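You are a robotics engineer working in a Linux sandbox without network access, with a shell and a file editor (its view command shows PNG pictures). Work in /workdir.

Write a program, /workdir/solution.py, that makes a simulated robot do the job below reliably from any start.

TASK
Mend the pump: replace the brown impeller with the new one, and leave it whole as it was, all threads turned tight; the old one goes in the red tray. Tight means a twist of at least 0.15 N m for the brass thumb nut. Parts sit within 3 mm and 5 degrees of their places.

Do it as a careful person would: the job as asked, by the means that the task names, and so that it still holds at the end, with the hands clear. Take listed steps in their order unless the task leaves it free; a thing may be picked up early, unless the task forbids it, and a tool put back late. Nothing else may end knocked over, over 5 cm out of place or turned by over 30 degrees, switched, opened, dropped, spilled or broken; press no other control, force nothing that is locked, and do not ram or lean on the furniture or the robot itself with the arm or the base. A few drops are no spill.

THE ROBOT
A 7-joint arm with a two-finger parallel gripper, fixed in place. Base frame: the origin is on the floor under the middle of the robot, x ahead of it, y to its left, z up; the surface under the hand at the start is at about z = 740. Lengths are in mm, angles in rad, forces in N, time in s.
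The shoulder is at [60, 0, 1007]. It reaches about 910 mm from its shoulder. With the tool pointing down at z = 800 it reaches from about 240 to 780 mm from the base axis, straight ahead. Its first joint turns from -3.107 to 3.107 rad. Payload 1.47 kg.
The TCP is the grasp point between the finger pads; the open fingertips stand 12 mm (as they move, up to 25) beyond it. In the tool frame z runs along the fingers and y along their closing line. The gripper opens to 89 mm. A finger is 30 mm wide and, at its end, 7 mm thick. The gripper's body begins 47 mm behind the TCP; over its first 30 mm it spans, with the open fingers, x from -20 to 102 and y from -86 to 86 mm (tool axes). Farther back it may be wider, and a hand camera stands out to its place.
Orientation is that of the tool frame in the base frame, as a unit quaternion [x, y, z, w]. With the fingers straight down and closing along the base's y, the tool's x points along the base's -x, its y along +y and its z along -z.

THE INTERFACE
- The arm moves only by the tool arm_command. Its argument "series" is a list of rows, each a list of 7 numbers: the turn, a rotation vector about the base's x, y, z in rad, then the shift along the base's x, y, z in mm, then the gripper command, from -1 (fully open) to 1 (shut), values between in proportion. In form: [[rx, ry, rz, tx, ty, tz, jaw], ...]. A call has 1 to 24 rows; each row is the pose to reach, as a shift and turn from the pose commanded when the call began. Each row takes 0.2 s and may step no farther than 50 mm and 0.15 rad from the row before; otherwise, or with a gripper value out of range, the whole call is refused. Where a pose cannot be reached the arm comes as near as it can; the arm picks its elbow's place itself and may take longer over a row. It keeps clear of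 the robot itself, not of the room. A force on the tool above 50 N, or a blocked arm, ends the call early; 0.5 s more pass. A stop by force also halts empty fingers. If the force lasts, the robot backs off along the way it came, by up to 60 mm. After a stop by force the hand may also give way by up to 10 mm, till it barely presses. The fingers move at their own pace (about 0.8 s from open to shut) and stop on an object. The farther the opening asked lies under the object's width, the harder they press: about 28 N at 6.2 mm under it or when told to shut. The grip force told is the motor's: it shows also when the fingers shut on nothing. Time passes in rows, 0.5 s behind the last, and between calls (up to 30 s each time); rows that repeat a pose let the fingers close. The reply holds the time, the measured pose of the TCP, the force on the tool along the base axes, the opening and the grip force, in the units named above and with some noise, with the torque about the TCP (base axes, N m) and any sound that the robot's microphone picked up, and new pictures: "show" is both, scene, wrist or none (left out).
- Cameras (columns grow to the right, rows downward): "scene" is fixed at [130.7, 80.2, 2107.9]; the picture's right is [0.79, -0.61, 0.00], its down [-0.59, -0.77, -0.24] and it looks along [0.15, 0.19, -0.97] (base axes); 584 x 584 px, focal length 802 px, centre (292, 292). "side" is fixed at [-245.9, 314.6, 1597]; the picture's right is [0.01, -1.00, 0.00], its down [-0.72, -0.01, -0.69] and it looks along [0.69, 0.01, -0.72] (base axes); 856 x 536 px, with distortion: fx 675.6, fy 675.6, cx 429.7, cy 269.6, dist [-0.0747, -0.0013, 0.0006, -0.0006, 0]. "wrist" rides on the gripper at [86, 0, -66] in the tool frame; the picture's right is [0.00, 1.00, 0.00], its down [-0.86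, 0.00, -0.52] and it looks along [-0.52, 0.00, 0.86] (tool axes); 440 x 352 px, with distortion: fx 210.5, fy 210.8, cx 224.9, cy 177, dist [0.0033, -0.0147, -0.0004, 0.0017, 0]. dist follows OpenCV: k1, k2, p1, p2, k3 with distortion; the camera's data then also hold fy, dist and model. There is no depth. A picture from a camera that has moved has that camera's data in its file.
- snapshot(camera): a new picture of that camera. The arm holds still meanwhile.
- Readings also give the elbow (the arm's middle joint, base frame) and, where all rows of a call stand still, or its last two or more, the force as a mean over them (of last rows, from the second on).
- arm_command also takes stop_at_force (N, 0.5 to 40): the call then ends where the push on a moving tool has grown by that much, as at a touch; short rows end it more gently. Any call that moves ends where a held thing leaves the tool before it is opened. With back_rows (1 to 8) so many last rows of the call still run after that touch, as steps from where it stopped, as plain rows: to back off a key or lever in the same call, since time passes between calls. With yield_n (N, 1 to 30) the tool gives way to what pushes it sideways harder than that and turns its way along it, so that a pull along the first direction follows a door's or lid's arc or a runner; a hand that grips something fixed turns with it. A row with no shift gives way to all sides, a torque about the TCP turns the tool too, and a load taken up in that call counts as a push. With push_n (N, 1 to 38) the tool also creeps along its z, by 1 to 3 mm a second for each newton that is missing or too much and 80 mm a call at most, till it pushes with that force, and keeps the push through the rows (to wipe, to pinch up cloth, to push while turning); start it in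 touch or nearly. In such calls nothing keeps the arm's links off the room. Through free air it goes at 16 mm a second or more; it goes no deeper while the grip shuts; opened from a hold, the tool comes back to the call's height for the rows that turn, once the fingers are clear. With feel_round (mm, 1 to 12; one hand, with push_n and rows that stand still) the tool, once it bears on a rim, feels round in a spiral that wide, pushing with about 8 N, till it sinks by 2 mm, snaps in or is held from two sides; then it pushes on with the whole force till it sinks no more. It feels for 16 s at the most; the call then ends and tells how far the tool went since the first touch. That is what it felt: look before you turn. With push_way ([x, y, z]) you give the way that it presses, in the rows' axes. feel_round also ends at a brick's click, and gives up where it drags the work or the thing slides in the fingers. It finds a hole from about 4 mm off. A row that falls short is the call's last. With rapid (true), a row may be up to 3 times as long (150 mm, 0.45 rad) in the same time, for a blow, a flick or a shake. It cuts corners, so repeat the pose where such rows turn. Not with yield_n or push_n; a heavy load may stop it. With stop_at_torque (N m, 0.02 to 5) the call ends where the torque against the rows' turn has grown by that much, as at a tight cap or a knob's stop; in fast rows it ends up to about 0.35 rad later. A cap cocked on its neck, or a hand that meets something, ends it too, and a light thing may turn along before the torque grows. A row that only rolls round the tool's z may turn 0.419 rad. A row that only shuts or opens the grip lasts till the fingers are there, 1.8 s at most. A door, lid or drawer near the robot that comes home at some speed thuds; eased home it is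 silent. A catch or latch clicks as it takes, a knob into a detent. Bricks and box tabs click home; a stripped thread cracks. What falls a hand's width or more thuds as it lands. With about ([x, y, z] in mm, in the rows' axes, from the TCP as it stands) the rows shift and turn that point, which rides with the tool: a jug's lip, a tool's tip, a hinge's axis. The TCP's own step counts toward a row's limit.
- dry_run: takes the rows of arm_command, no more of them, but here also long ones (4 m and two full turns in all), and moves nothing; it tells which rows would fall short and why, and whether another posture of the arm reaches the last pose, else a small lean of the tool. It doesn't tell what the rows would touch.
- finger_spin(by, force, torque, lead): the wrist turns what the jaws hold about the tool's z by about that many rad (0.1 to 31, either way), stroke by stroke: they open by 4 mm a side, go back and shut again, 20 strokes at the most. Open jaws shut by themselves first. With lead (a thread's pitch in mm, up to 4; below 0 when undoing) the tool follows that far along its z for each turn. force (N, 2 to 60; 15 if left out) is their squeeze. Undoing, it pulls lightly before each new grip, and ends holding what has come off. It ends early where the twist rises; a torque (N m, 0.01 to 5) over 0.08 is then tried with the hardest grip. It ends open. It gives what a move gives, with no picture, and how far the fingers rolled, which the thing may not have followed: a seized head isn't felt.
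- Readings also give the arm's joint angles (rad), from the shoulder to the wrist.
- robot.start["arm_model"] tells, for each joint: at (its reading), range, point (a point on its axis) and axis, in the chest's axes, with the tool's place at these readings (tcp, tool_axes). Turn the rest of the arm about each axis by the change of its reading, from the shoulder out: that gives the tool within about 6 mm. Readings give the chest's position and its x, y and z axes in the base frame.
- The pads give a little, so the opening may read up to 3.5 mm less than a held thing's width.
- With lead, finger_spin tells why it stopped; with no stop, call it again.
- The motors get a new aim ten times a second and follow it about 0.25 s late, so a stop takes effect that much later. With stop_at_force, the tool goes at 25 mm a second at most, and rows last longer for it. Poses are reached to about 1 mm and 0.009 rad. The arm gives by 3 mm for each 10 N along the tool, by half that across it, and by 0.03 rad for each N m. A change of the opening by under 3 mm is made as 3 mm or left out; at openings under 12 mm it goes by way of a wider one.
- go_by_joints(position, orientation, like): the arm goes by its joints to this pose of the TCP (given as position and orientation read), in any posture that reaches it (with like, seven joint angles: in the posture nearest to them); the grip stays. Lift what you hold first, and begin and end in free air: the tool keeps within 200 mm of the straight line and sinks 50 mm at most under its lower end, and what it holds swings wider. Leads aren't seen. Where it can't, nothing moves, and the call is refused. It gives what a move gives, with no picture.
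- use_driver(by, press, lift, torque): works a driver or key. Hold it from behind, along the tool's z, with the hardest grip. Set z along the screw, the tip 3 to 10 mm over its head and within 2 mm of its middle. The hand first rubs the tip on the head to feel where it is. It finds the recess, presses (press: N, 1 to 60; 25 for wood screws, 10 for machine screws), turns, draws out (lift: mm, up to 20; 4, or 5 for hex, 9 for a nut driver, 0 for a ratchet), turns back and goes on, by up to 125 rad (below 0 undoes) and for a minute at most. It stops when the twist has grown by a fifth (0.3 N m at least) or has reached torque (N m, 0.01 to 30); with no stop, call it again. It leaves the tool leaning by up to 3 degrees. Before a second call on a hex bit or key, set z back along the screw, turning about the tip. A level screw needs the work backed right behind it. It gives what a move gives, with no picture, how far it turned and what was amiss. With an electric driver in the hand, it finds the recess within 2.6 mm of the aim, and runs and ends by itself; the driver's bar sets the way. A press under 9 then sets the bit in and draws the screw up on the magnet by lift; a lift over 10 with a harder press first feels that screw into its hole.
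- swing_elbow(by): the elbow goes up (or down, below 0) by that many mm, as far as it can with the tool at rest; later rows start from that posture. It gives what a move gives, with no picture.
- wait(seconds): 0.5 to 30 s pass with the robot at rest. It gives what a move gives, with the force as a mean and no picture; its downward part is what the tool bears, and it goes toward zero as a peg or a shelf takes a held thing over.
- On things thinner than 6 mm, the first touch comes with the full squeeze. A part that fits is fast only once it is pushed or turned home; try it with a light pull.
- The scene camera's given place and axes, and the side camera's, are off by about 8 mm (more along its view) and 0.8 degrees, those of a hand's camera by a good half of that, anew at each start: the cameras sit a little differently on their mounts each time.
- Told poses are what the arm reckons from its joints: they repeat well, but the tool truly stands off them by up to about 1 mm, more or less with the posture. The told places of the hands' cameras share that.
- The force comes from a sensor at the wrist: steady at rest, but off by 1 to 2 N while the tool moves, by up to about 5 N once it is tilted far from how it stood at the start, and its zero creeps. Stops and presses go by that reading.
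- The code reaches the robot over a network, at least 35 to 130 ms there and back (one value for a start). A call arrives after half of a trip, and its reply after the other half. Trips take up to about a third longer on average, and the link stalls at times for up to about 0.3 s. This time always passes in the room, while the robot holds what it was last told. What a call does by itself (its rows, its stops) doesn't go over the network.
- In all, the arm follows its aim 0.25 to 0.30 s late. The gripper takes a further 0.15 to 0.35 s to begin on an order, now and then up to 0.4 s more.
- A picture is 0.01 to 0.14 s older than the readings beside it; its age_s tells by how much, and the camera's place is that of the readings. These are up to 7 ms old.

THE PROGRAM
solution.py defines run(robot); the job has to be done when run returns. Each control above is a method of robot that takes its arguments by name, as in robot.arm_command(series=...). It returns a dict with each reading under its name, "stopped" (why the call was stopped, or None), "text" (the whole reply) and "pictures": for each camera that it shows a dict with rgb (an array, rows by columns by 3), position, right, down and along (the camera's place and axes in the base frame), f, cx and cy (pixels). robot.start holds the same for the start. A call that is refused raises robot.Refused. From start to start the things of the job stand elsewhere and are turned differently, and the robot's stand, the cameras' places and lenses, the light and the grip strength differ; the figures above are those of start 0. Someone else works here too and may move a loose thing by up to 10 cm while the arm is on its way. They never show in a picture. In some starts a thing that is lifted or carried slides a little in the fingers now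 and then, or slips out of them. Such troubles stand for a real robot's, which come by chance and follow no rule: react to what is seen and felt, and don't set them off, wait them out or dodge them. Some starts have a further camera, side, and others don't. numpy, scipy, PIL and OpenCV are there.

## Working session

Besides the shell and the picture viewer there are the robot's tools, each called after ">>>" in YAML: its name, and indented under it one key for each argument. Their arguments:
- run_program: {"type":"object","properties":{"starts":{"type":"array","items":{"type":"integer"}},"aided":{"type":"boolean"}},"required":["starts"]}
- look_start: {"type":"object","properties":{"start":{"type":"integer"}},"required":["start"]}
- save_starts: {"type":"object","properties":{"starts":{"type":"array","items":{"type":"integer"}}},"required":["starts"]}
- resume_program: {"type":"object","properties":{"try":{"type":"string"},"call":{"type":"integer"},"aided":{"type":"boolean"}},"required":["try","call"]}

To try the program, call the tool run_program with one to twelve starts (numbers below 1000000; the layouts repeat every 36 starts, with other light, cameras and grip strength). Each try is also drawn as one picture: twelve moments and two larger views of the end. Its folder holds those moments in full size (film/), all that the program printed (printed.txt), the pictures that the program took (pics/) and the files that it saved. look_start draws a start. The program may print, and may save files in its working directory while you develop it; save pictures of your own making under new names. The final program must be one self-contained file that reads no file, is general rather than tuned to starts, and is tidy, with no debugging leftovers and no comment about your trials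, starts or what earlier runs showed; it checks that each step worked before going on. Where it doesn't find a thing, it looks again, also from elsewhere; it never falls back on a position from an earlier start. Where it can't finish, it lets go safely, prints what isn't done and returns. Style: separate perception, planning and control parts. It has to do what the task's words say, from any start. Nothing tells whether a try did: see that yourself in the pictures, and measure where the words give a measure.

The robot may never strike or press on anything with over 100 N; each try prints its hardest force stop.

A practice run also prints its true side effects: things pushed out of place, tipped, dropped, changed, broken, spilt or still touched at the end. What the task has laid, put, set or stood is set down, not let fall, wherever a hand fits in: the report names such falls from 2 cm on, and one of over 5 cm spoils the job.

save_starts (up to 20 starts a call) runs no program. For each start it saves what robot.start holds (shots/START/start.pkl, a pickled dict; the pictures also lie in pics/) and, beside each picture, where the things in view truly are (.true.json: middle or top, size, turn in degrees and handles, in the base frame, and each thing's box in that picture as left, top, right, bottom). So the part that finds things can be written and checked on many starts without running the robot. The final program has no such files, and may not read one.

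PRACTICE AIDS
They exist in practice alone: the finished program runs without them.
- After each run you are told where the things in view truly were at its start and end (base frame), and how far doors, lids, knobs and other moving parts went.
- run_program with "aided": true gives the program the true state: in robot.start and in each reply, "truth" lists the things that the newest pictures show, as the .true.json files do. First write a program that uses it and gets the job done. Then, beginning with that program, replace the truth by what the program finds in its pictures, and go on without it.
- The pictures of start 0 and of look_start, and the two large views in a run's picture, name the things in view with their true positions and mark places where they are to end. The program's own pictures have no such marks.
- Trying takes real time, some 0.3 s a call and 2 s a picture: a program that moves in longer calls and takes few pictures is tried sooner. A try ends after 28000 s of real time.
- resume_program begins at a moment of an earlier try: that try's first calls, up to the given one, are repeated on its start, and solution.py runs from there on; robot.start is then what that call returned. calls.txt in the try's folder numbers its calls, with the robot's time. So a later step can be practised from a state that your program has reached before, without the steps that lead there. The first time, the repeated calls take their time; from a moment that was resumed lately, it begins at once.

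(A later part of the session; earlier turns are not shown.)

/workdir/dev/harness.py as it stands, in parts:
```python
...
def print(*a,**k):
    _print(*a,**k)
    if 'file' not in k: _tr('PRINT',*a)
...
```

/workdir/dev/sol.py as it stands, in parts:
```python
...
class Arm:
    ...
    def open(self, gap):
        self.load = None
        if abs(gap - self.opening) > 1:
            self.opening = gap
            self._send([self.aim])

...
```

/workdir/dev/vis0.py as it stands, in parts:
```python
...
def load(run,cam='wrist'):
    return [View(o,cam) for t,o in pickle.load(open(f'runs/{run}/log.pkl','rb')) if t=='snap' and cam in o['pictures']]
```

>>> run_program:
  starts: [210,211,212,213,214,215,216,217,218,219]
  aided: false

```text
start 210: the program ran to its end; ended at 1361 s after 326 calls; force stops 0; side effects: none; picture: runs/047_start210/film.png
truly, at the start (base frame, mm): grey pump cover middle [392.0, 605.0, 878.0], turned -45.0 degrees; new impeller middle [257.0, 661.0, 761.0], turned 139.0 degrees; brass thumb nut middle [353.0, 644.0, 878.0], turned -45.0 degrees; brass thumb nut middle [432.0, 565.0, 878.0], turned -45.0 degrees; black strainer middle [392.0, 605.0, 887.0], turned -45.0 degrees; pump scrap top [562.0, 520.0, 750.0], turned -45.0 degrees; blue cooler pump middle [399.0, 611.0, 814.0], turned -45.0 degrees
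truly, at the end (base frame, mm): grey pump cover middle [395.0, 607.0, 878.0], turned -45.0 degrees; new impeller middle [395.0, 606.0, 866.0], turned 135.0 degrees; brass thumb nut middle [355.0, 646.0, 878.0], turned 118.0 degrees; brass thumb nut middle [434.0, 567.0, 878.0], turned 121.0 degrees; black strainer middle [395.0, 607.0, 887.0], turned -45.0 degrees; brown impeller middle [556.0, 512.0, 765.0], turned -44.0 degrees; pump scrap top [563.0, 520.0, 750.0], turned -45.0 degrees; red tray middle [563.0, 520.0, 755.0], turned -45.0 degrees; blue cooler pump middle [401.0, 613.0, 814.0], turned -45.0 degrees; grey tray middle [421.0, 577.0, 747.0], turned -45.0 degrees; pump leaflet middle [673.0, 794.0, 873.0], turned -45.0 degrees

start 211: the program ran to its end; ended at 1268 s after 302 calls; force stops 0; side effects: none; picture: runs/047_start211/film.png
truly, at the start (base frame, mm): grey pump cover middle [286.0, 569.0, 878.0], turned -45.0 degrees; new impeller middle [379.0, 341.0, 761.0], turned -165.0 degrees; brass thumb nut middle [247.0, 609.0, 878.0], turned -45.0 degrees; brass thumb nut middle [326.0, 530.0, 878.0], turned -45.0 degrees; black strainer middle [286.0, 569.0, 887.0], turned -45.0 degrees; pump scrap top [456.0, 484.0, 750.0], turned -45.0 degrees; blue cooler pump middle [293.0, 576.0, 814.0], turned -45.0 degrees; grey tray middle [315.0, 541.0, 747.0], turned -45.0 degrees; red tray middle [456.0, 484.0, 755.0], turned -45.0 degrees
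truly, at the end (base frame, mm): grey pump cover middle [288.0, 571.0, 878.0], turned -46.0 degrees; new impeller middle [288.0, 571.0, 866.0], turned -164.0 degrees; brass thumb nut middle [248.0, 611.0, 878.0], turned 117.0 degrees; brass thumb nut middle [327.0, 531.0, 878.0], turned 111.0 degrees; black strainer middle [288.0, 571.0, 887.0], turned -45.0 degrees; brown impeller middle [457.0, 483.0, 765.0], turned -45.0 degrees; pump scrap top [456.0, 485.0, 750.0], turned -45.0 degrees; red tray middle [456.0, 485.0, 755.0], turned -45.0 degrees; blue cooler pump middle [294.0, 577.0, 814.0], turned -45.0 degrees; grey tray middle [315.0, 542.0, 747.0], turned -45.0 degrees; pump leaflet middle [530.0, 725.0, 873.0], turned -54.0 degrees

start 212: the program ran to its end; ended at 1595 s after 533 calls; force stops 0; side effects: none; picture: runs/047_start212/film.png
truly, at the start (base frame, mm): grey pump cover middle [463.0, 534.0, 878.0], turned -45.0 degrees; new impeller middle [427.0, 420.0, 761.0], turned -140.0 degrees; brass thumb nut middle [424.0, 573.0, 878.0], turned -45.0 degrees; brass thumb nut middle [503.0, 494.0, 878.0], turned -45.0 degrees; black strainer middle [463.0, 534.0, 887.0], turned -45.0 degrees; pump scrap top [562.0, 367.0, 750.0], turned -131.0 degrees; red tray middle [562.0, 367.0, 755.0], turned -131.0 degrees; blue cooler pump middle [470.0, 540.0, 814.0], turned -45.0 degrees; grey tray middle [491.0, 506.0, 747.0], turned -45.0 degrees
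truly, at the end (base frame, mm): grey pump cover middle [466.0, 537.0, 878.0], turned -47.0 degrees; new impeller middle [466.0, 537.0, 866.0], turned -107.0 degrees; brass thumb nut middle [428.0, 578.0, 878.0], turned 128.0 degrees; brass thumb nut middle [569.0, 602.0, 758.0], turned 48.0 degrees; black strainer middle [667.0, 299.0, 756.0], turned -45.0 degrees; brown impeller middle [563.0, 369.0, 765.0], turned -44.0 degrees; pump scrap top [562.0, 367.0, 750.0], turned -131.0 degrees; blue cooler pump middle [473.0, 543.0, 814.0], turned -47.0 degrees; grey tray middle [492.0, 506.0, 747.0], turned -45.0 degrees; red tray middle [562.0, 367.0, 755.0], turned -131.0 degrees; pump leaflet middle [699.0, 710.0, 873.0], turned -48.0 degrees
While trying to screw on the second nut: the thumb nut is not where it was.
While trying to screw on the first nut: the part slipped out of the fingers.
While trying to screw on the first nut: the fingers closed to 10.8 mm, not on the part.
While trying to screw on the first nut: the fingers closed to 10.8 mm, not on the part.
While trying to screw on the first nut: the fingers closed to 10.8 mm, not on the part.
While trying to screw on the first nut: the fingers closed to 10.8 mm, not on the part.
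While trying to screw on the first nut: the fingers closed to 10.8 mm, not on the part.
While trying to screw on the first nut: the fingers closed to 10.8 mm, not on the part.
While trying to screw on the first nut: the fingers closed to 10.8 mm, not on the part.
While trying to screw on the first nut: the fingers closed to 10.8 mm, not on the part.
While trying to screw on the first nut: the fingers closed to 10.8 mm, not on the part.
While trying to screw on the first nut: the fingers closed to 10.8 mm, not on the part.
While trying to screw on the first nut: the fingers closed to 10.8 mm, not on the part.
While trying to screw on the first nut: the fingers closed to 10.8 mm, not on the part.
While trying to screw on the first nut: the fingers closed to 10.8 mm, not on the part.
While trying to screw on the first nut: the fingers closed to 10.8 mm, not on the part.
While trying to screw on the first nut: the fingers closed to 10.8 mm, not on the part.
Not done: screw on the first nut; put the pump back in its place; press on the strainer; see that the brown impeller is in the red tray

start 213: the program ran to its end; ended at 1262 s after 291 calls; force stops 0; side effects: none; picture: runs/047_start213/film.png
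truly, at the start (base frame, mm): grey pump cover middle [357.0, 499.0, 878.0], turned -45.0 degrees; new impeller middle [460.0, 336.0, 761.0], turned 104.0 degrees; brass thumb nut middle [317.0, 538.0, 878.0], turned -45.0 degrees; brass thumb nut middle [397.0, 459.0, 878.0], turned -45.0 degrees; black strainer middle [357.0, 499.0, 887.0], turned -45.0 degrees; pump scrap top [527.0, 414.0, 750.0], turned -45.0 degrees
truly, at the end (base frame, mm): grey pump cover middle [355.0, 500.0, 878.0], turned -45.0 degrees; new impeller middle [355.0, 500.0, 866.0], turned 75.0 degrees; brass thumb nut middle [316.0, 540.0, 878.0], turned 118.0 degrees; brass thumb nut middle [395.0, 461.0, 878.0], turned 117.0 degrees; black strainer middle [355.0, 500.0, 887.0], turned -45.0 degrees; brown impeller middle [527.0, 412.0, 765.0], turned -44.0 degrees; pump scrap top [527.0, 414.0, 750.0], turned -45.0 degrees; red tray middle [527.0, 414.0, 755.0], turned -45.0 degrees; blue cooler pump middle [362.0, 507.0, 814.0], turned -45.0 degrees; grey tray middle [385.0, 471.0, 747.0], turned -45.0 degrees; pump leaflet middle [568.0, 687.0, 873.0], turned -47.0 degrees

start 214: the program ran to its end; ended at 1372 s after 349 calls; force stops 0; side effects: none; picture: runs/047_start214/film.png
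truly, at the start (base frame, mm): grey pump cover middle [286.0, 499.0, 878.0], turned -45.0 degrees; new impeller middle [376.0, 355.0, 761.0], turned 115.0 degrees; brass thumb nut middle [247.0, 538.0, 878.0], turned -45.0 degrees; brass thumb nut middle [326.0, 459.0, 878.0], turned -45.0 degrees; black strainer middle [286.0, 499.0, 887.0], turned -45.0 degrees; pump scrap top [456.0, 414.0, 750.0], turned -45.0 degrees
truly, at the end (base frame, mm): grey pump cover middle [288.0, 500.0, 878.0], turned -45.0 degrees; new impeller middle [288.0, 500.0, 866.0], turned 135.0 degrees; brass thumb nut middle [248.0, 539.0, 878.0], turned 104.0 degrees; brass thumb nut middle [327.0, 460.0, 878.0], turned 119.0 degrees; black strainer middle [288.0, 500.0, 887.0], turned -45.0 degrees; brown impeller middle [457.0, 414.0, 765.0], turned -45.0 degrees; pump scrap top [456.0, 414.0, 750.0], turned -45.0 degrees; red tray middle [456.0, 414.0, 755.0], turned -45.0 degrees; blue cooler pump middle [294.0, 506.0, 814.0], turned -45.0 degrees; grey tray middle [315.0, 471.0, 747.0], turned -45.0 degrees; pump leaflet middle [544.0, 681.0, 873.0], turned -47.0 degrees
While trying to take off the second nut: the part slipped out of the fingers.
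While trying to screw on the second nut: the part slipped out of the fingers.

start 215: the program ran to its end; ended at 1466 s after 357 calls; force stops 0; side effects: none; picture: runs/047_start215/film.png
truly, at the start (base frame, mm): grey pump cover middle [428.0, 499.0, 878.0], turned -45.0 degrees; new impeller middle [544.0, 313.0, 761.0], turned 36.0 degrees; brass thumb nut middle [388.0, 538.0, 878.0], turned -45.0 degrees; brass thumb nut middle [467.0, 459.0, 878.0], turned -45.0 degrees; black strainer middle [428.0, 499.0, 887.0], turned -45.0 degrees; pump scrap top [598.0, 414.0, 750.0], turned -45.0 degrees; blue cooler pump middle [434.0, 505.0, 814.0], turned -45.0 degrees
truly, at the end (base frame, mm): grey pump cover middle [430.0, 500.0, 878.0], turned 135.0 degrees; new impeller middle [430.0, 500.0, 866.0], turned 15.0 degrees; brass thumb nut middle [390.0, 540.0, 878.0], turned 116.0 degrees; brass thumb nut middle [469.0, 460.0, 878.0], turned -64.0 degrees; black strainer middle [430.0, 500.0, 887.0], turned -45.0 degrees; brown impeller middle [597.0, 412.0, 765.0], turned -44.0 degrees; pump scrap top [598.0, 414.0, 750.0], turned -45.0 degrees; red tray middle [598.0, 414.0, 755.0], turned -45.0 degrees; blue cooler pump middle [436.0, 506.0, 814.0], turned -45.0 degrees; grey tray middle [457.0, 471.0, 747.0], turned -45.0 degrees; pump leaflet middle [667.0, 702.0, 873.0], turned -51.0 degrees
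While trying to put on the cover: the cover is not where it was.
While trying to put on the cover: the pump is not where it was.

start 216: the program ran to its end; ended at 1264 s after 292 calls; force stops 0; side effects: none; picture: runs/047_start216/film.png
truly, at the start (base frame, mm): grey pump cover middle [322.0, 463.0, 878.0], turned -45.0 degrees; new impeller middle [341.0, 200.0, 755.0], turned -6.0 degrees; brass thumb nut middle [282.0, 503.0, 878.0], turned -45.0 degrees; brass thumb nut middle [361.0, 424.0, 878.0], turned -45.0 degrees; black strainer middle [322.0, 463.0, 887.0], turned -45.0 degrees; pump scrap top [491.0, 378.0, 750.0], turned -45.0 degrees
truly, at the end (base frame, mm): grey pump cover middle [318.0, 466.0, 878.0], turned -45.0 degrees; new impeller middle [319.0, 466.0, 866.0], turned 15.0 degrees; brass thumb nut middle [279.0, 506.0, 878.0], turned 117.0 degrees; brass thumb nut middle [358.0, 426.0, 878.0], turned 116.0 degrees; black strainer middle [318.0, 466.0, 887.0], turned -46.0 degrees; brown impeller middle [491.0, 377.0, 765.0], turned -45.0 degrees; pump scrap top [491.0, 379.0, 750.0], turned -45.0 degrees; red tray middle [491.0, 379.0, 755.0], turned -45.0 degrees; blue cooler pump middle [325.0, 472.0, 814.0], turned -46.0 degrees; grey tray middle [350.0, 435.0, 747.0], turned -45.0 degrees; pump leaflet middle [556.0, 668.0, 873.0], turned -43.0 degrees

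start 217: the program ran to its end; ended at 1290 s after 296 calls; force stops 0; side effects: none; picture: runs/047_start217/film.png
truly, at the start (base frame, mm): grey pump cover middle [216.0, 569.0, 878.0], turned -45.0 degrees; new impeller middle [293.0, 392.0, 761.0], turned -45.0 degrees; brass thumb nut middle [176.0, 609.0, 878.0], turned -45.0 degrees; brass thumb nut middle [255.0, 530.0, 878.0], turned -45.0 degrees; black strainer middle [216.0, 569.0, 887.0], turned -45.0 degrees; pump scrap top [385.0, 484.0, 750.0], turned -45.0 degrees; blue cooler pump middle [222.0, 576.0, 814.0], turned -45.0 degrees; grey tray middle [244.0, 541.0, 747.0], turned -45.0 degrees; red tray middle [385.0, 484.0, 755.0], turned -45.0 degrees
truly, at the end (base frame, mm): grey pump cover middle [215.0, 574.0, 878.0], turned -45.0 degrees; new impeller middle [215.0, 574.0, 866.0], turned -45.0 degrees; brass thumb nut middle [175.0, 613.0, 878.0], turned 114.0 degrees; brass thumb nut middle [255.0, 534.0, 878.0], turned 116.0 degrees; black strainer middle [215.0, 574.0, 887.0], turned -45.0 degrees; brown impeller middle [385.0, 484.0, 765.0], turned -44.0 degrees; pump scrap top [386.0, 485.0, 750.0], turned -45.0 degrees; red tray middle [386.0, 485.0, 755.0], turned -45.0 degrees; blue cooler pump middle [221.0, 580.0, 814.0], turned -45.0 degrees; grey tray middle [244.0, 542.0, 747.0], turned -45.0 degrees; pump leaflet middle [463.0, 738.0, 873.0], turned -51.0 degrees

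start 218: the program ran to its end; ended at 1235 s after 291 calls; force stops 0; side effects: none; picture: runs/047_start218/film.png
truly, at the start (base frame, mm): grey pump cover middle [322.0, 463.0, 878.0], turned -45.0 degrees; new impeller middle [278.0, 356.0, 761.0], turned 151.0 degrees; brass thumb nut middle [282.0, 503.0, 878.0], turned -45.0 degrees; brass thumb nut middle [361.0, 424.0, 878.0], turned -45.0 degrees; black strainer middle [322.0, 463.0, 887.0], turned -45.0 degrees; pump scrap top [491.0, 378.0, 750.0], turned -45.0 degrees; blue cooler pump middle [328.0, 470.0, 814.0], turned -45.0 degrees; grey tray middle [350.0, 435.0, 747.0], turned -45.0 degrees; red tray middle [491.0, 378.0, 755.0], turned -45.0 degrees
truly, at the end (base frame, mm): grey pump cover middle [319.0, 467.0, 878.0], turned -46.0 degrees; new impeller middle [319.0, 467.0, 866.0], turned 74.0 degrees; brass thumb nut middle [280.0, 507.0, 878.0], turned 117.0 degrees; brass thumb nut middle [359.0, 427.0, 878.0], turned 116.0 degrees; black strainer middle [319.0, 467.0, 887.0], turned -46.0 degrees; brown impeller middle [490.0, 378.0, 765.0], turned -30.0 degrees; pump scrap top [492.0, 379.0, 750.0], turned -45.0 degrees; red tray middle [492.0, 379.0, 755.0], turned -45.0 degrees; blue cooler pump middle [326.0, 473.0, 814.0], turned -46.0 degrees; grey tray middle [350.0, 436.0, 747.0], turned -45.0 degrees; pump leaflet middle [555.0, 672.0, 873.0], turned -47.0 degrees

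start 219: the program ran to its end; ended at 1335 s after 320 calls; force stops 0; side effects: none; picture: runs/047_start219/film.png
truly, at the start (base frame, mm): grey pump cover middle [357.0, 499.0, 878.0], turned -45.0 degrees; new impeller middle [384.0, 327.0, 761.0], turned -46.0 degrees; brass thumb nut middle [317.0, 538.0, 878.0], turned -45.0 degrees; brass thumb nut middle [397.0, 459.0, 878.0], turned -45.0 degrees; black strainer middle [357.0, 499.0, 887.0], turned -45.0 degrees; pump scrap top [527.0, 414.0, 750.0], turned -45.0 degrees
truly, at the end (base frame, mm): grey pump cover middle [361.0, 502.0, 878.0], turned -45.0 degrees; new impeller middle [361.0, 501.0, 866.0], turned -45.0 degrees; brass thumb nut middle [321.0, 541.0, 878.0], turned 117.0 degrees; brass thumb nut middle [400.0, 462.0, 878.0], turned 119.0 degrees; black strainer middle [361.0, 502.0, 887.0], turned -45.0 degrees; brown impeller middle [528.0, 412.0, 765.0], turned -45.0 degrees; pump scrap top [527.0, 414.0, 750.0], turned -45.0 degrees; red tray middle [527.0, 414.0, 755.0], turned -45.0 degrees; blue cooler pump middle [367.0, 508.0, 814.0], turned -45.0 degrees; grey tray middle [386.0, 471.0, 747.0], turned -45.0 degrees; pump leaflet middle [603.0, 701.0, 873.0], turned -41.0 degrees
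While trying to put on the cover: the cover is not where it was.
```

View /workdir/runs/047_start212/film.png

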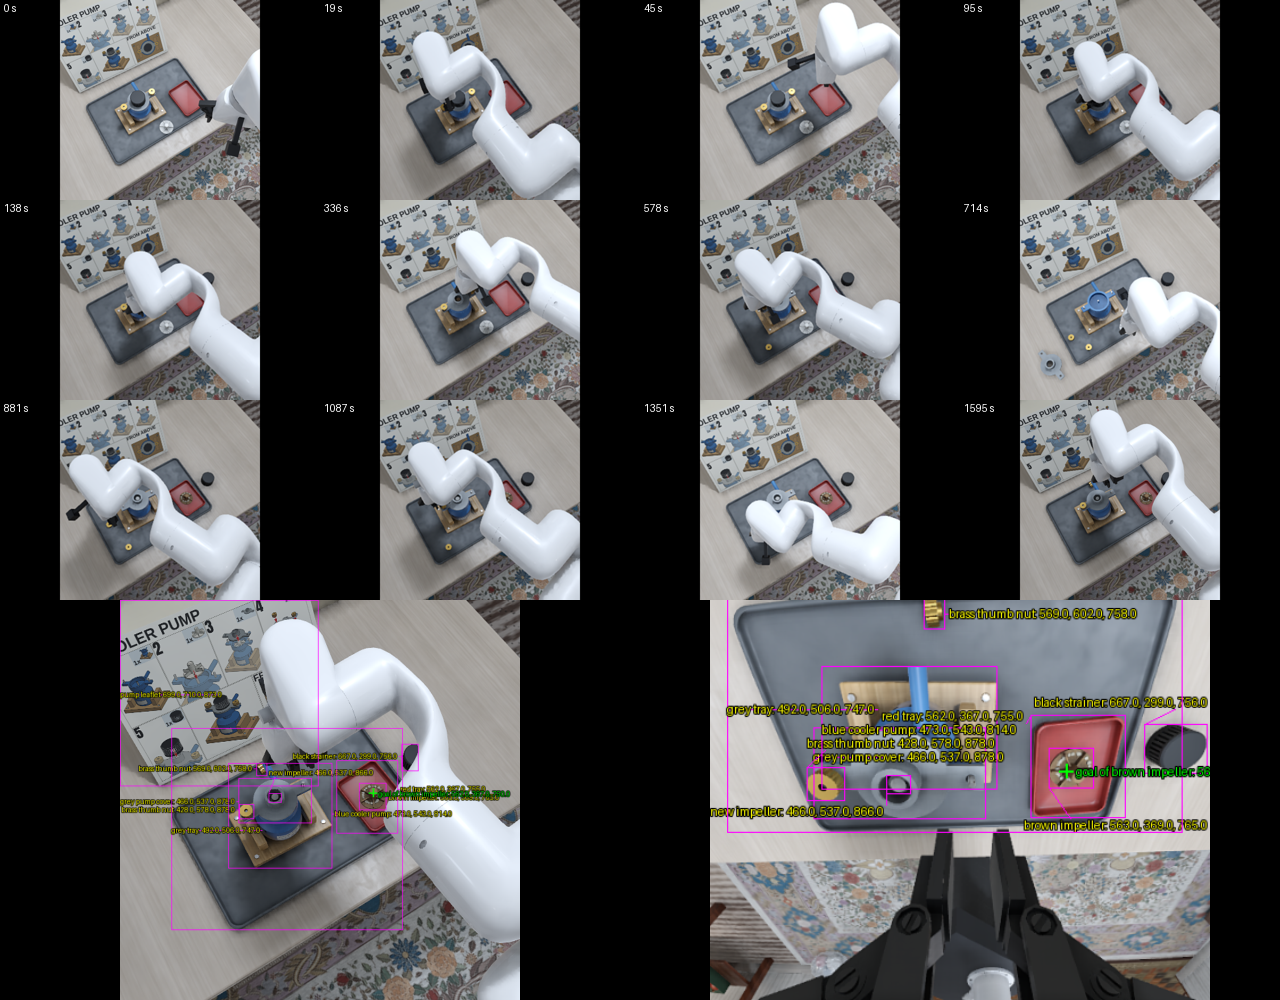

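```bash
cd /workdir && ls runs/047_start212 && ls runs/047_start212/pics | tail -5 && sed -n 255,345p runs/047_start212/calls.txt | cut -c1-200; cat dev/pic.py
```

```text
calls.txt
film
film.png
pics
printed.txt
solution.py
557_wrist.png
567_wrist.json
567_wrist.png
570_wrist.json
570_wrist.png
255 989.6 s arm_command
256 989.8 s snapshot
257 992.6 s arm_command
258 992.7 s snapshot
259 995.6 s arm_command
260 995.7 s snapshot
261 1004.4 s arm_command
262 1004.5 s snapshot
263 1006.2 s arm_command
264 1012.6 s arm_command
265 1013.5 s arm_command
266 1013.6 s snapshot
267 1018.7 s arm_command
268 1025.1 s arm_command
269 1026.0 s arm_command
270 1026.1 s snapshot
271 1032.2 s arm_command
272 1032.3 s snapshot
273 1034.0 s arm_command
274 1035.5 s arm_command
275 1041.7 s arm_command
276 1041.8 s snapshot
277 1043.0 s arm_command
278 1044.7 s arm_command
279 1045.9 s arm_command
280 1047.2 s arm_command
281 1057.5 s arm_command
282 1067.3 s arm_command
283 1072.1 s arm_command
284 1073.3 s arm_command
285 1073.4 s snapshot
286 1074.4 s arm_command
287 1076.9 s arm_command
288 1078.1 s arm_command
289 1079.8 s arm_command
290 1082.0 s arm_command
291 1082.1 s snapshot
292 1085.0 s arm_command
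293 1086.7 s arm_command
294 1086.8 s snapshot
295 1088.1 s arm_command
296 1089.7 s arm_command
297 1091.2 s arm_command
298 1155.4 s finger_spin
299 1217.1 s finger_spin
300 1252.2 s finger_spin
301 1253.0 s arm_command
302 1255.0 s arm_command
303 1256.2 s go_by_joints
304 1257.7 s arm_command
305 1257.8 s snapshot
306 1260.8 s arm_command
307 1260.9 s snapshot
308 1263.3 s arm_command
309 1269.2 s arm_command
310 1269.3 s snapshot
311 1270.9 s arm_command
312 1272.5 s arm_command
313 1274.0 s arm_command
314 1275.2 s arm_command
315 1280.3 s arm_command
316 1281.5 s arm_command
317 1284.0 s arm_command
318 1285.0 s go_by_joints
319 1287.2 s arm_command
320 1287.3 s snapshot
321 1290.2 s arm_command
322 1293.5 s arm_command
323 1293.6 s snapshot
324 1296.5 s arm_command
325 1296.5 s snapshot
326 1299.4 s arm_command
327 1299.5 s snapshot
328 1308.6 s arm_command
329 1308.7 s snapshot
330 1313.2 s arm_command
331 1319.5 s arm_command
332 1319.6 s snapshot
333 1325.1 s arm_command
334 1326.6 s arm_command
335 1332.8 s arm_command
336 1332.9 s snapshot
337 1338.4 s arm_command
338 1338.5 s snapshot
339 1339.8 s arm_command
340 1344.7 s arm_command
341 1350.6 s arm_command
342 1350.7 s snapshot
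343 1352.0 s arm_command
344 1353.7 s arm_command
345 1354.9 s arm_command
# pic.py run:call ... : logged wrist pictures side by side
import sys; sys.path.insert(0,'dev')
from r1 import *
ims=[]
for a in sys.argv[1:]:
    r,c=a.split(':'); L,F=load(r); n,w,o=min((l for l in L if 'wrist' in l[2]['pictures']),key=lambda l:abs(l[0]-int(c))); ims.append(np.asarray(o['pictures']['wrist']['rgb'])[...,::-1])
while len(ims)%3: ims.append(ims[0]*0)
cv2.imwrite('dev/v/a.png',np.vstack([np.hstack(ims[i:i+3]) for i in range(0,len(ims),3)]))
```

```bash
cd /workdir && sed -n 345,400p runs/047_start212/calls.txt | tr '\n' ';' | cut -c1-2500; echo; ls runs/047_start212/pics | grep png | tr '\n' ' '; cat runs/047_start212/pics/$(ls runs/047_start212/pics | grep json | tail -1)
```

```text
345 1354.9 s arm_command;346 1356.2 s arm_command;347 1365.8 s arm_command;348 1369.1 s arm_command;349 1370.3 s arm_command;350 1370.4 s snapshot;351 1371.4 s arm_command;352 1373.5 s arm_command;353 1375.0 s arm_command;354 1376.6 s arm_command;355 1378.1 s arm_command;356 1378.2 s snapshot;357 1380.5 s arm_command;358 1381.4 s arm_command;359 1381.5 s snapshot;360 1382.8 s arm_command;361 1384.4 s arm_command;362 1385.7 s arm_command;363 1386.9 s arm_command;364 1388.7 s arm_command;365 1389.7 s go_by_joints;366 1390.9 s arm_command;367 1392.6 s arm_command;368 1392.7 s snapshot;369 1394.9 s arm_command;370 1395.8 s arm_command;371 1395.9 s snapshot;372 1397.2 s arm_command;373 1398.8 s arm_command;374 1400.0 s arm_command;375 1401.1 s arm_command;376 1402.8 s arm_command;377 1403.6 s go_by_joints;378 1404.8 s arm_command;379 1406.7 s arm_command;380 1406.8 s snapshot;381 1409.0 s arm_command;382 1409.9 s arm_command;383 1410.0 s snapshot;384 1411.3 s arm_command;385 1412.9 s arm_command;386 1414.4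 s arm_command;387 1415.6 s arm_command;388 1417.3 s arm_command;389 1418.1 s go_by_joints;390 1419.4 s arm_command;391 1421.2 s arm_command;392 1421.3 s snapshot;393 1423.5 s arm_command;394 1424.4 s arm_command;395 1424.5 s snapshot;396 1425.8 s arm_command;397 1427.4 s arm_command;398 1428.7 s arm_command;399 1429.9 s arm_command;400 1431.7 s arm_command;

000_scene.png 000_side.png 000_wrist.png 001_scene.png 002_side.png 006_wrist.png 008_wrist.png 011_wrist.png 013_wrist.png 016_wrist.png 018_wrist.png 021_wrist.png 029_wrist.png 032_wrist.png 034_wrist.png 037_wrist.png 039_wrist.png 041_wrist.png 044_wrist.png 048_wrist.png 052_wrist.png 062_wrist.png 072_wrist.png 075_wrist.png 095_wrist.png 103_wrist.png 106_wrist.png 123_wrist.png 132_wrist.png 135_wrist.png 143_wrist.png 151_wrist.png 154_wrist.png 162_wrist.png 169_wrist.png 171_wrist.png 173_wrist.png 176_wrist.png 179_wrist.png 187_wrist.png 216_wrist.png 218_wrist.png 222_wrist.png 231_wrist.png 237_wrist.png 239_wrist.png 243_wrist.png 248_wrist.png 252_wrist.png 254_wrist.png 256_wrist.png 258_wrist.png 261_wrist.png 265_wrist.png 278_wrist.png 290_wrist.png 292_wrist.png 294_wrist.png 296_wrist.png 300_wrist.png 304_wrist.png 307_wrist.png 311_wrist.png 320_wrist.png 326_wrist.png 330_wrist.png 343_wrist.png 345_wrist.png 348_wrist.png 359_wrist.png 362_wrist.png 364_wrist.png 366_wrist.png 368_wrist.png 371_wrist.png 375_wrist.png 377_wrist.png 382_wrist.png 390_wrist.png 396_wrist.png 399_wrist.png 408_wrist.png 411_wrist.png 420_wrist.png 423_wrist.png 432_wrist.png 436_wrist.png 445_wrist.png 448_wrist.png 457_wrist.png 460_wrist.png 469_wrist.png 472_wrist.png 481_wrist.png 484_wrist.png 493_wrist.png 497_wrist.png 506_wrist.png 509_wrist.png 518_wrist.png 521_wrist.png 530_wrist.png 533_wrist.png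 542_wrist.png 545_wrist.png 554_wrist.png 557_wrist.png 567_wrist.png 570_wrist.png {"position": [567.2, 555.0, 1001.1], "right": [0.6758, -0.7371, 0.0021], "down": [-0.6312, -0.5772, 0.518], "along": [-0.3806, -0.3514, -0.8553], "f": 210.5, "cx": 224.9, "cy": 177.0, "fy": 210.8, "dist": [0.0033, -0.0147, -0.0004, 0.0017, 0], "model": "radial", "age_s": 0.107}
```

```bash
cd /workdir && cat > dev/fp.py <<'E'
# fp.py run n n n ... : a final-build run's own wrist pictures side by side
import sys, cv2, numpy as np, json
r=sys.argv[1]; ims=[]
for n in sys.argv[2:]:
    im=cv2.imread(f'runs/{r}/pics/{int(n):03d}_wrist.png'); j=json.load(open(f'runs/{r}/pics/{int(n):03d}_wrist.json'))
    cv2.putText(im,f"{n} {np.round(j['position']).astype(int).tolist()}",(4,14),0,0.45,(0,255,255),1); ims.append(im)
while len(ims)%3: ims.append(ims[0]*0)
cv2.imwrite('dev/v/a.png',np.vstack([np.hstack(ims[i:i+3]) for i in range(0,len(ims),3)]))
E
python3 dev/fp.py 047_start212 326 330 343 345 348 359 362 364 366 368 371 375 && cp dev/v/a.png dev/v/b.png && python3 dev/fp.py 047_start212 377 382 390 396 399 408
```

```text
(no output)
```

View /workdir/dev/v/b.png

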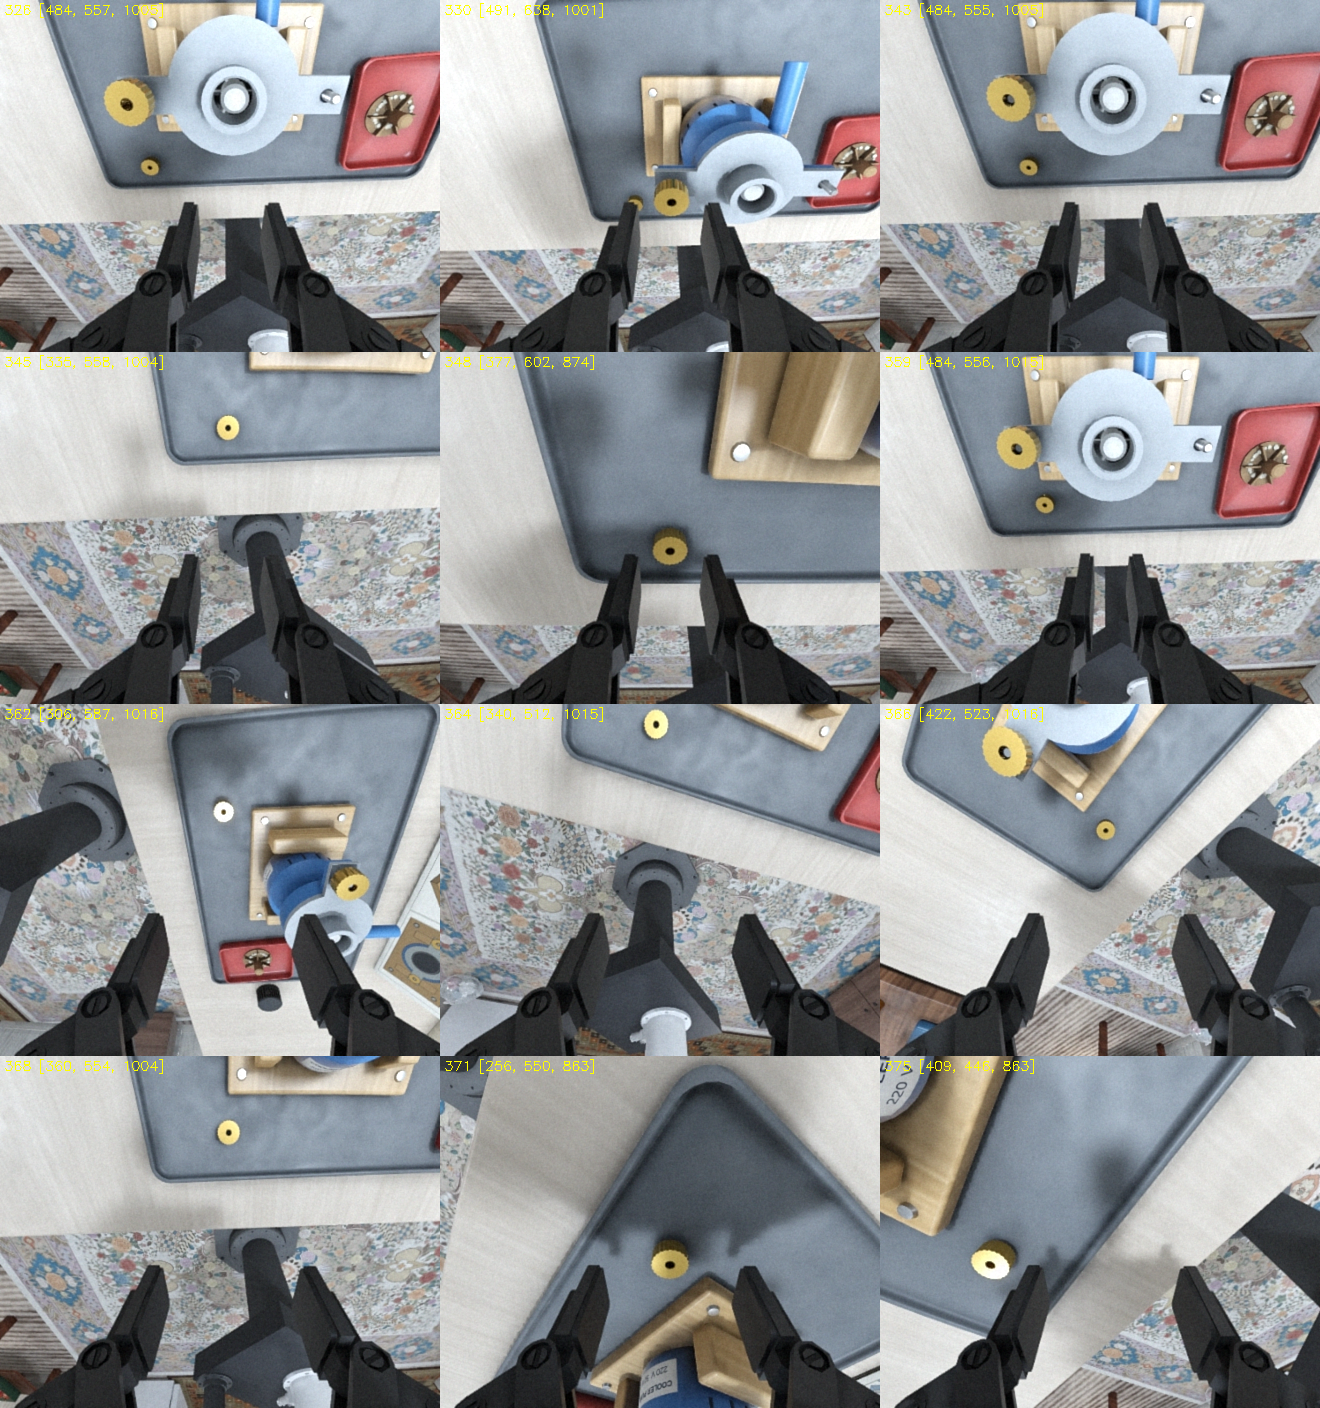

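View /workdir/dev/v/a.png

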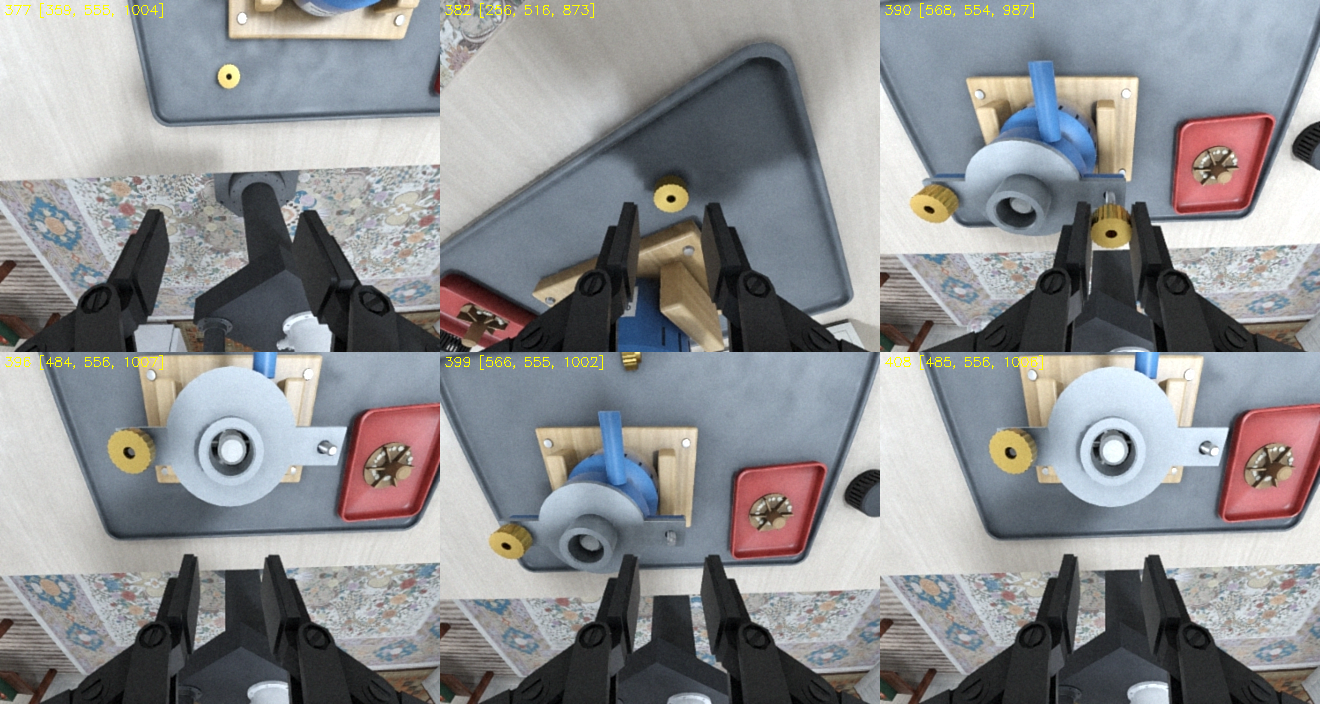

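```bash
cd /workdir && cat > solution.py <<'E'
def run(robot):
    print(robot.start["text"][:900])
    r = robot.snapshot(camera="wrist")
    for t in r.get("truth", []):
        if "nut" in str(t) or "cover" in str(t): print(t)
E
```

```text
(no output)
```

>>> resume_program:
  try: "047_start212"
  call: 352
  aided: true

```text
start 212: the program ran to its end; ended at 1374 s after 1 calls; force stops 0; side effects: pump nut1 is still touched; picture: runs/048_start212/film.png
truly, at the start (base frame, mm): grey pump cover middle [463.0, 534.0, 878.0], turned -45.0 degrees; new impeller middle [427.0, 420.0, 761.0], turned -140.0 degrees; brass thumb nut middle [424.0, 573.0, 878.0], turned -45.0 degrees; brass thumb nut middle [503.0, 494.0, 878.0], turned -45.0 degrees; black strainer middle [463.0, 534.0, 887.0], turned -45.0 degrees; pump scrap top [562.0, 367.0, 750.0], turned -131.0 degrees; red tray middle [562.0, 367.0, 755.0], turned -131.0 degrees; blue cooler pump middle [470.0, 540.0, 814.0], turned -45.0 degrees; grey tray middle [491.0, 506.0, 747.0], turned -45.0 degrees
truly, at the end (base frame, mm): grey pump cover middle [466.0, 537.0, 878.0], turned -47.0 degrees; new impeller middle [466.0, 537.0, 866.0], turned -107.0 degrees; brass thumb nut middle [428.0, 578.0, 878.0], turned 128.0 degrees; brass thumb nut middle [504.0, 496.0, 888.0], turned 122.0 degrees; black strainer middle [667.0, 299.0, 756.0], turned -45.0 degrees; brown impeller middle [563.0, 369.0, 765.0], turned -44.0 degrees; pump scrap top [562.0, 367.0, 750.0], turned -131.0 degrees; blue cooler pump middle [473.0, 543.0, 814.0], turned -47.0 degrees; grey tray middle [492.0, 506.0, 747.0], turned -45.0 degrees; red tray middle [562.0, 367.0, 755.0],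 turned -131.0 degrees; pump leaflet middle [699.0, 710.0, 873.0], turned -48.0 degrees
clock: 1373.5
position: [503.7, 495.7, 909.5]
orientation: [0.933, 0.361, -0.001, 0.001]
ft_force: [-0.4, 0.8, 0.0]
wrist_torque: [-0.23, -0.08, -0.02]
finger_gap: 22.3
finger_force: 27.8
joint angles: [0.878, 0.763, -0.065, 1.107, 0.047, 1.278, 0.08]
elbow: [216.0, 183.0, 1183.0]
joints allow a turn about the tool's z of: [3.142, -3.316]
chest position: [0.1, -0.0, 1007.3]
chest axes: [[1.0, 0.0, 0.0], [0.0, 1.0, 0.0], [0.0, 0.0, 1.0]]
stopped in row 8: the force on the tool changed by as much as was asked; the commanded pose now lies on the row's line, as far along as the tool got
{'name': 'grey pump cover', 'centre': [466.0, 537.0, 878.0], 'size': [134.0, 78.0, 24.0], 'yaw': -47.0, 'tilt': 0, 'foot_top_z': [866.0, 890.0]}
{'name': 'brass thumb nut', 'centre': [428.0, 578.0, 878.0], 'size': [23.0, 23.0, 15.0], 'yaw': 128.0, 'tilt': 0, 'foot_top_z': [871.0, 886.0]}
{'name': 'brass thumb nut', 'centre': [504.0, 496.0, 888.0], 'size': [23.0, 23.0, 15.0], 'yaw': 122.0, 'tilt': 0, 'foot_top_z': [880.0, 895.0]}
```

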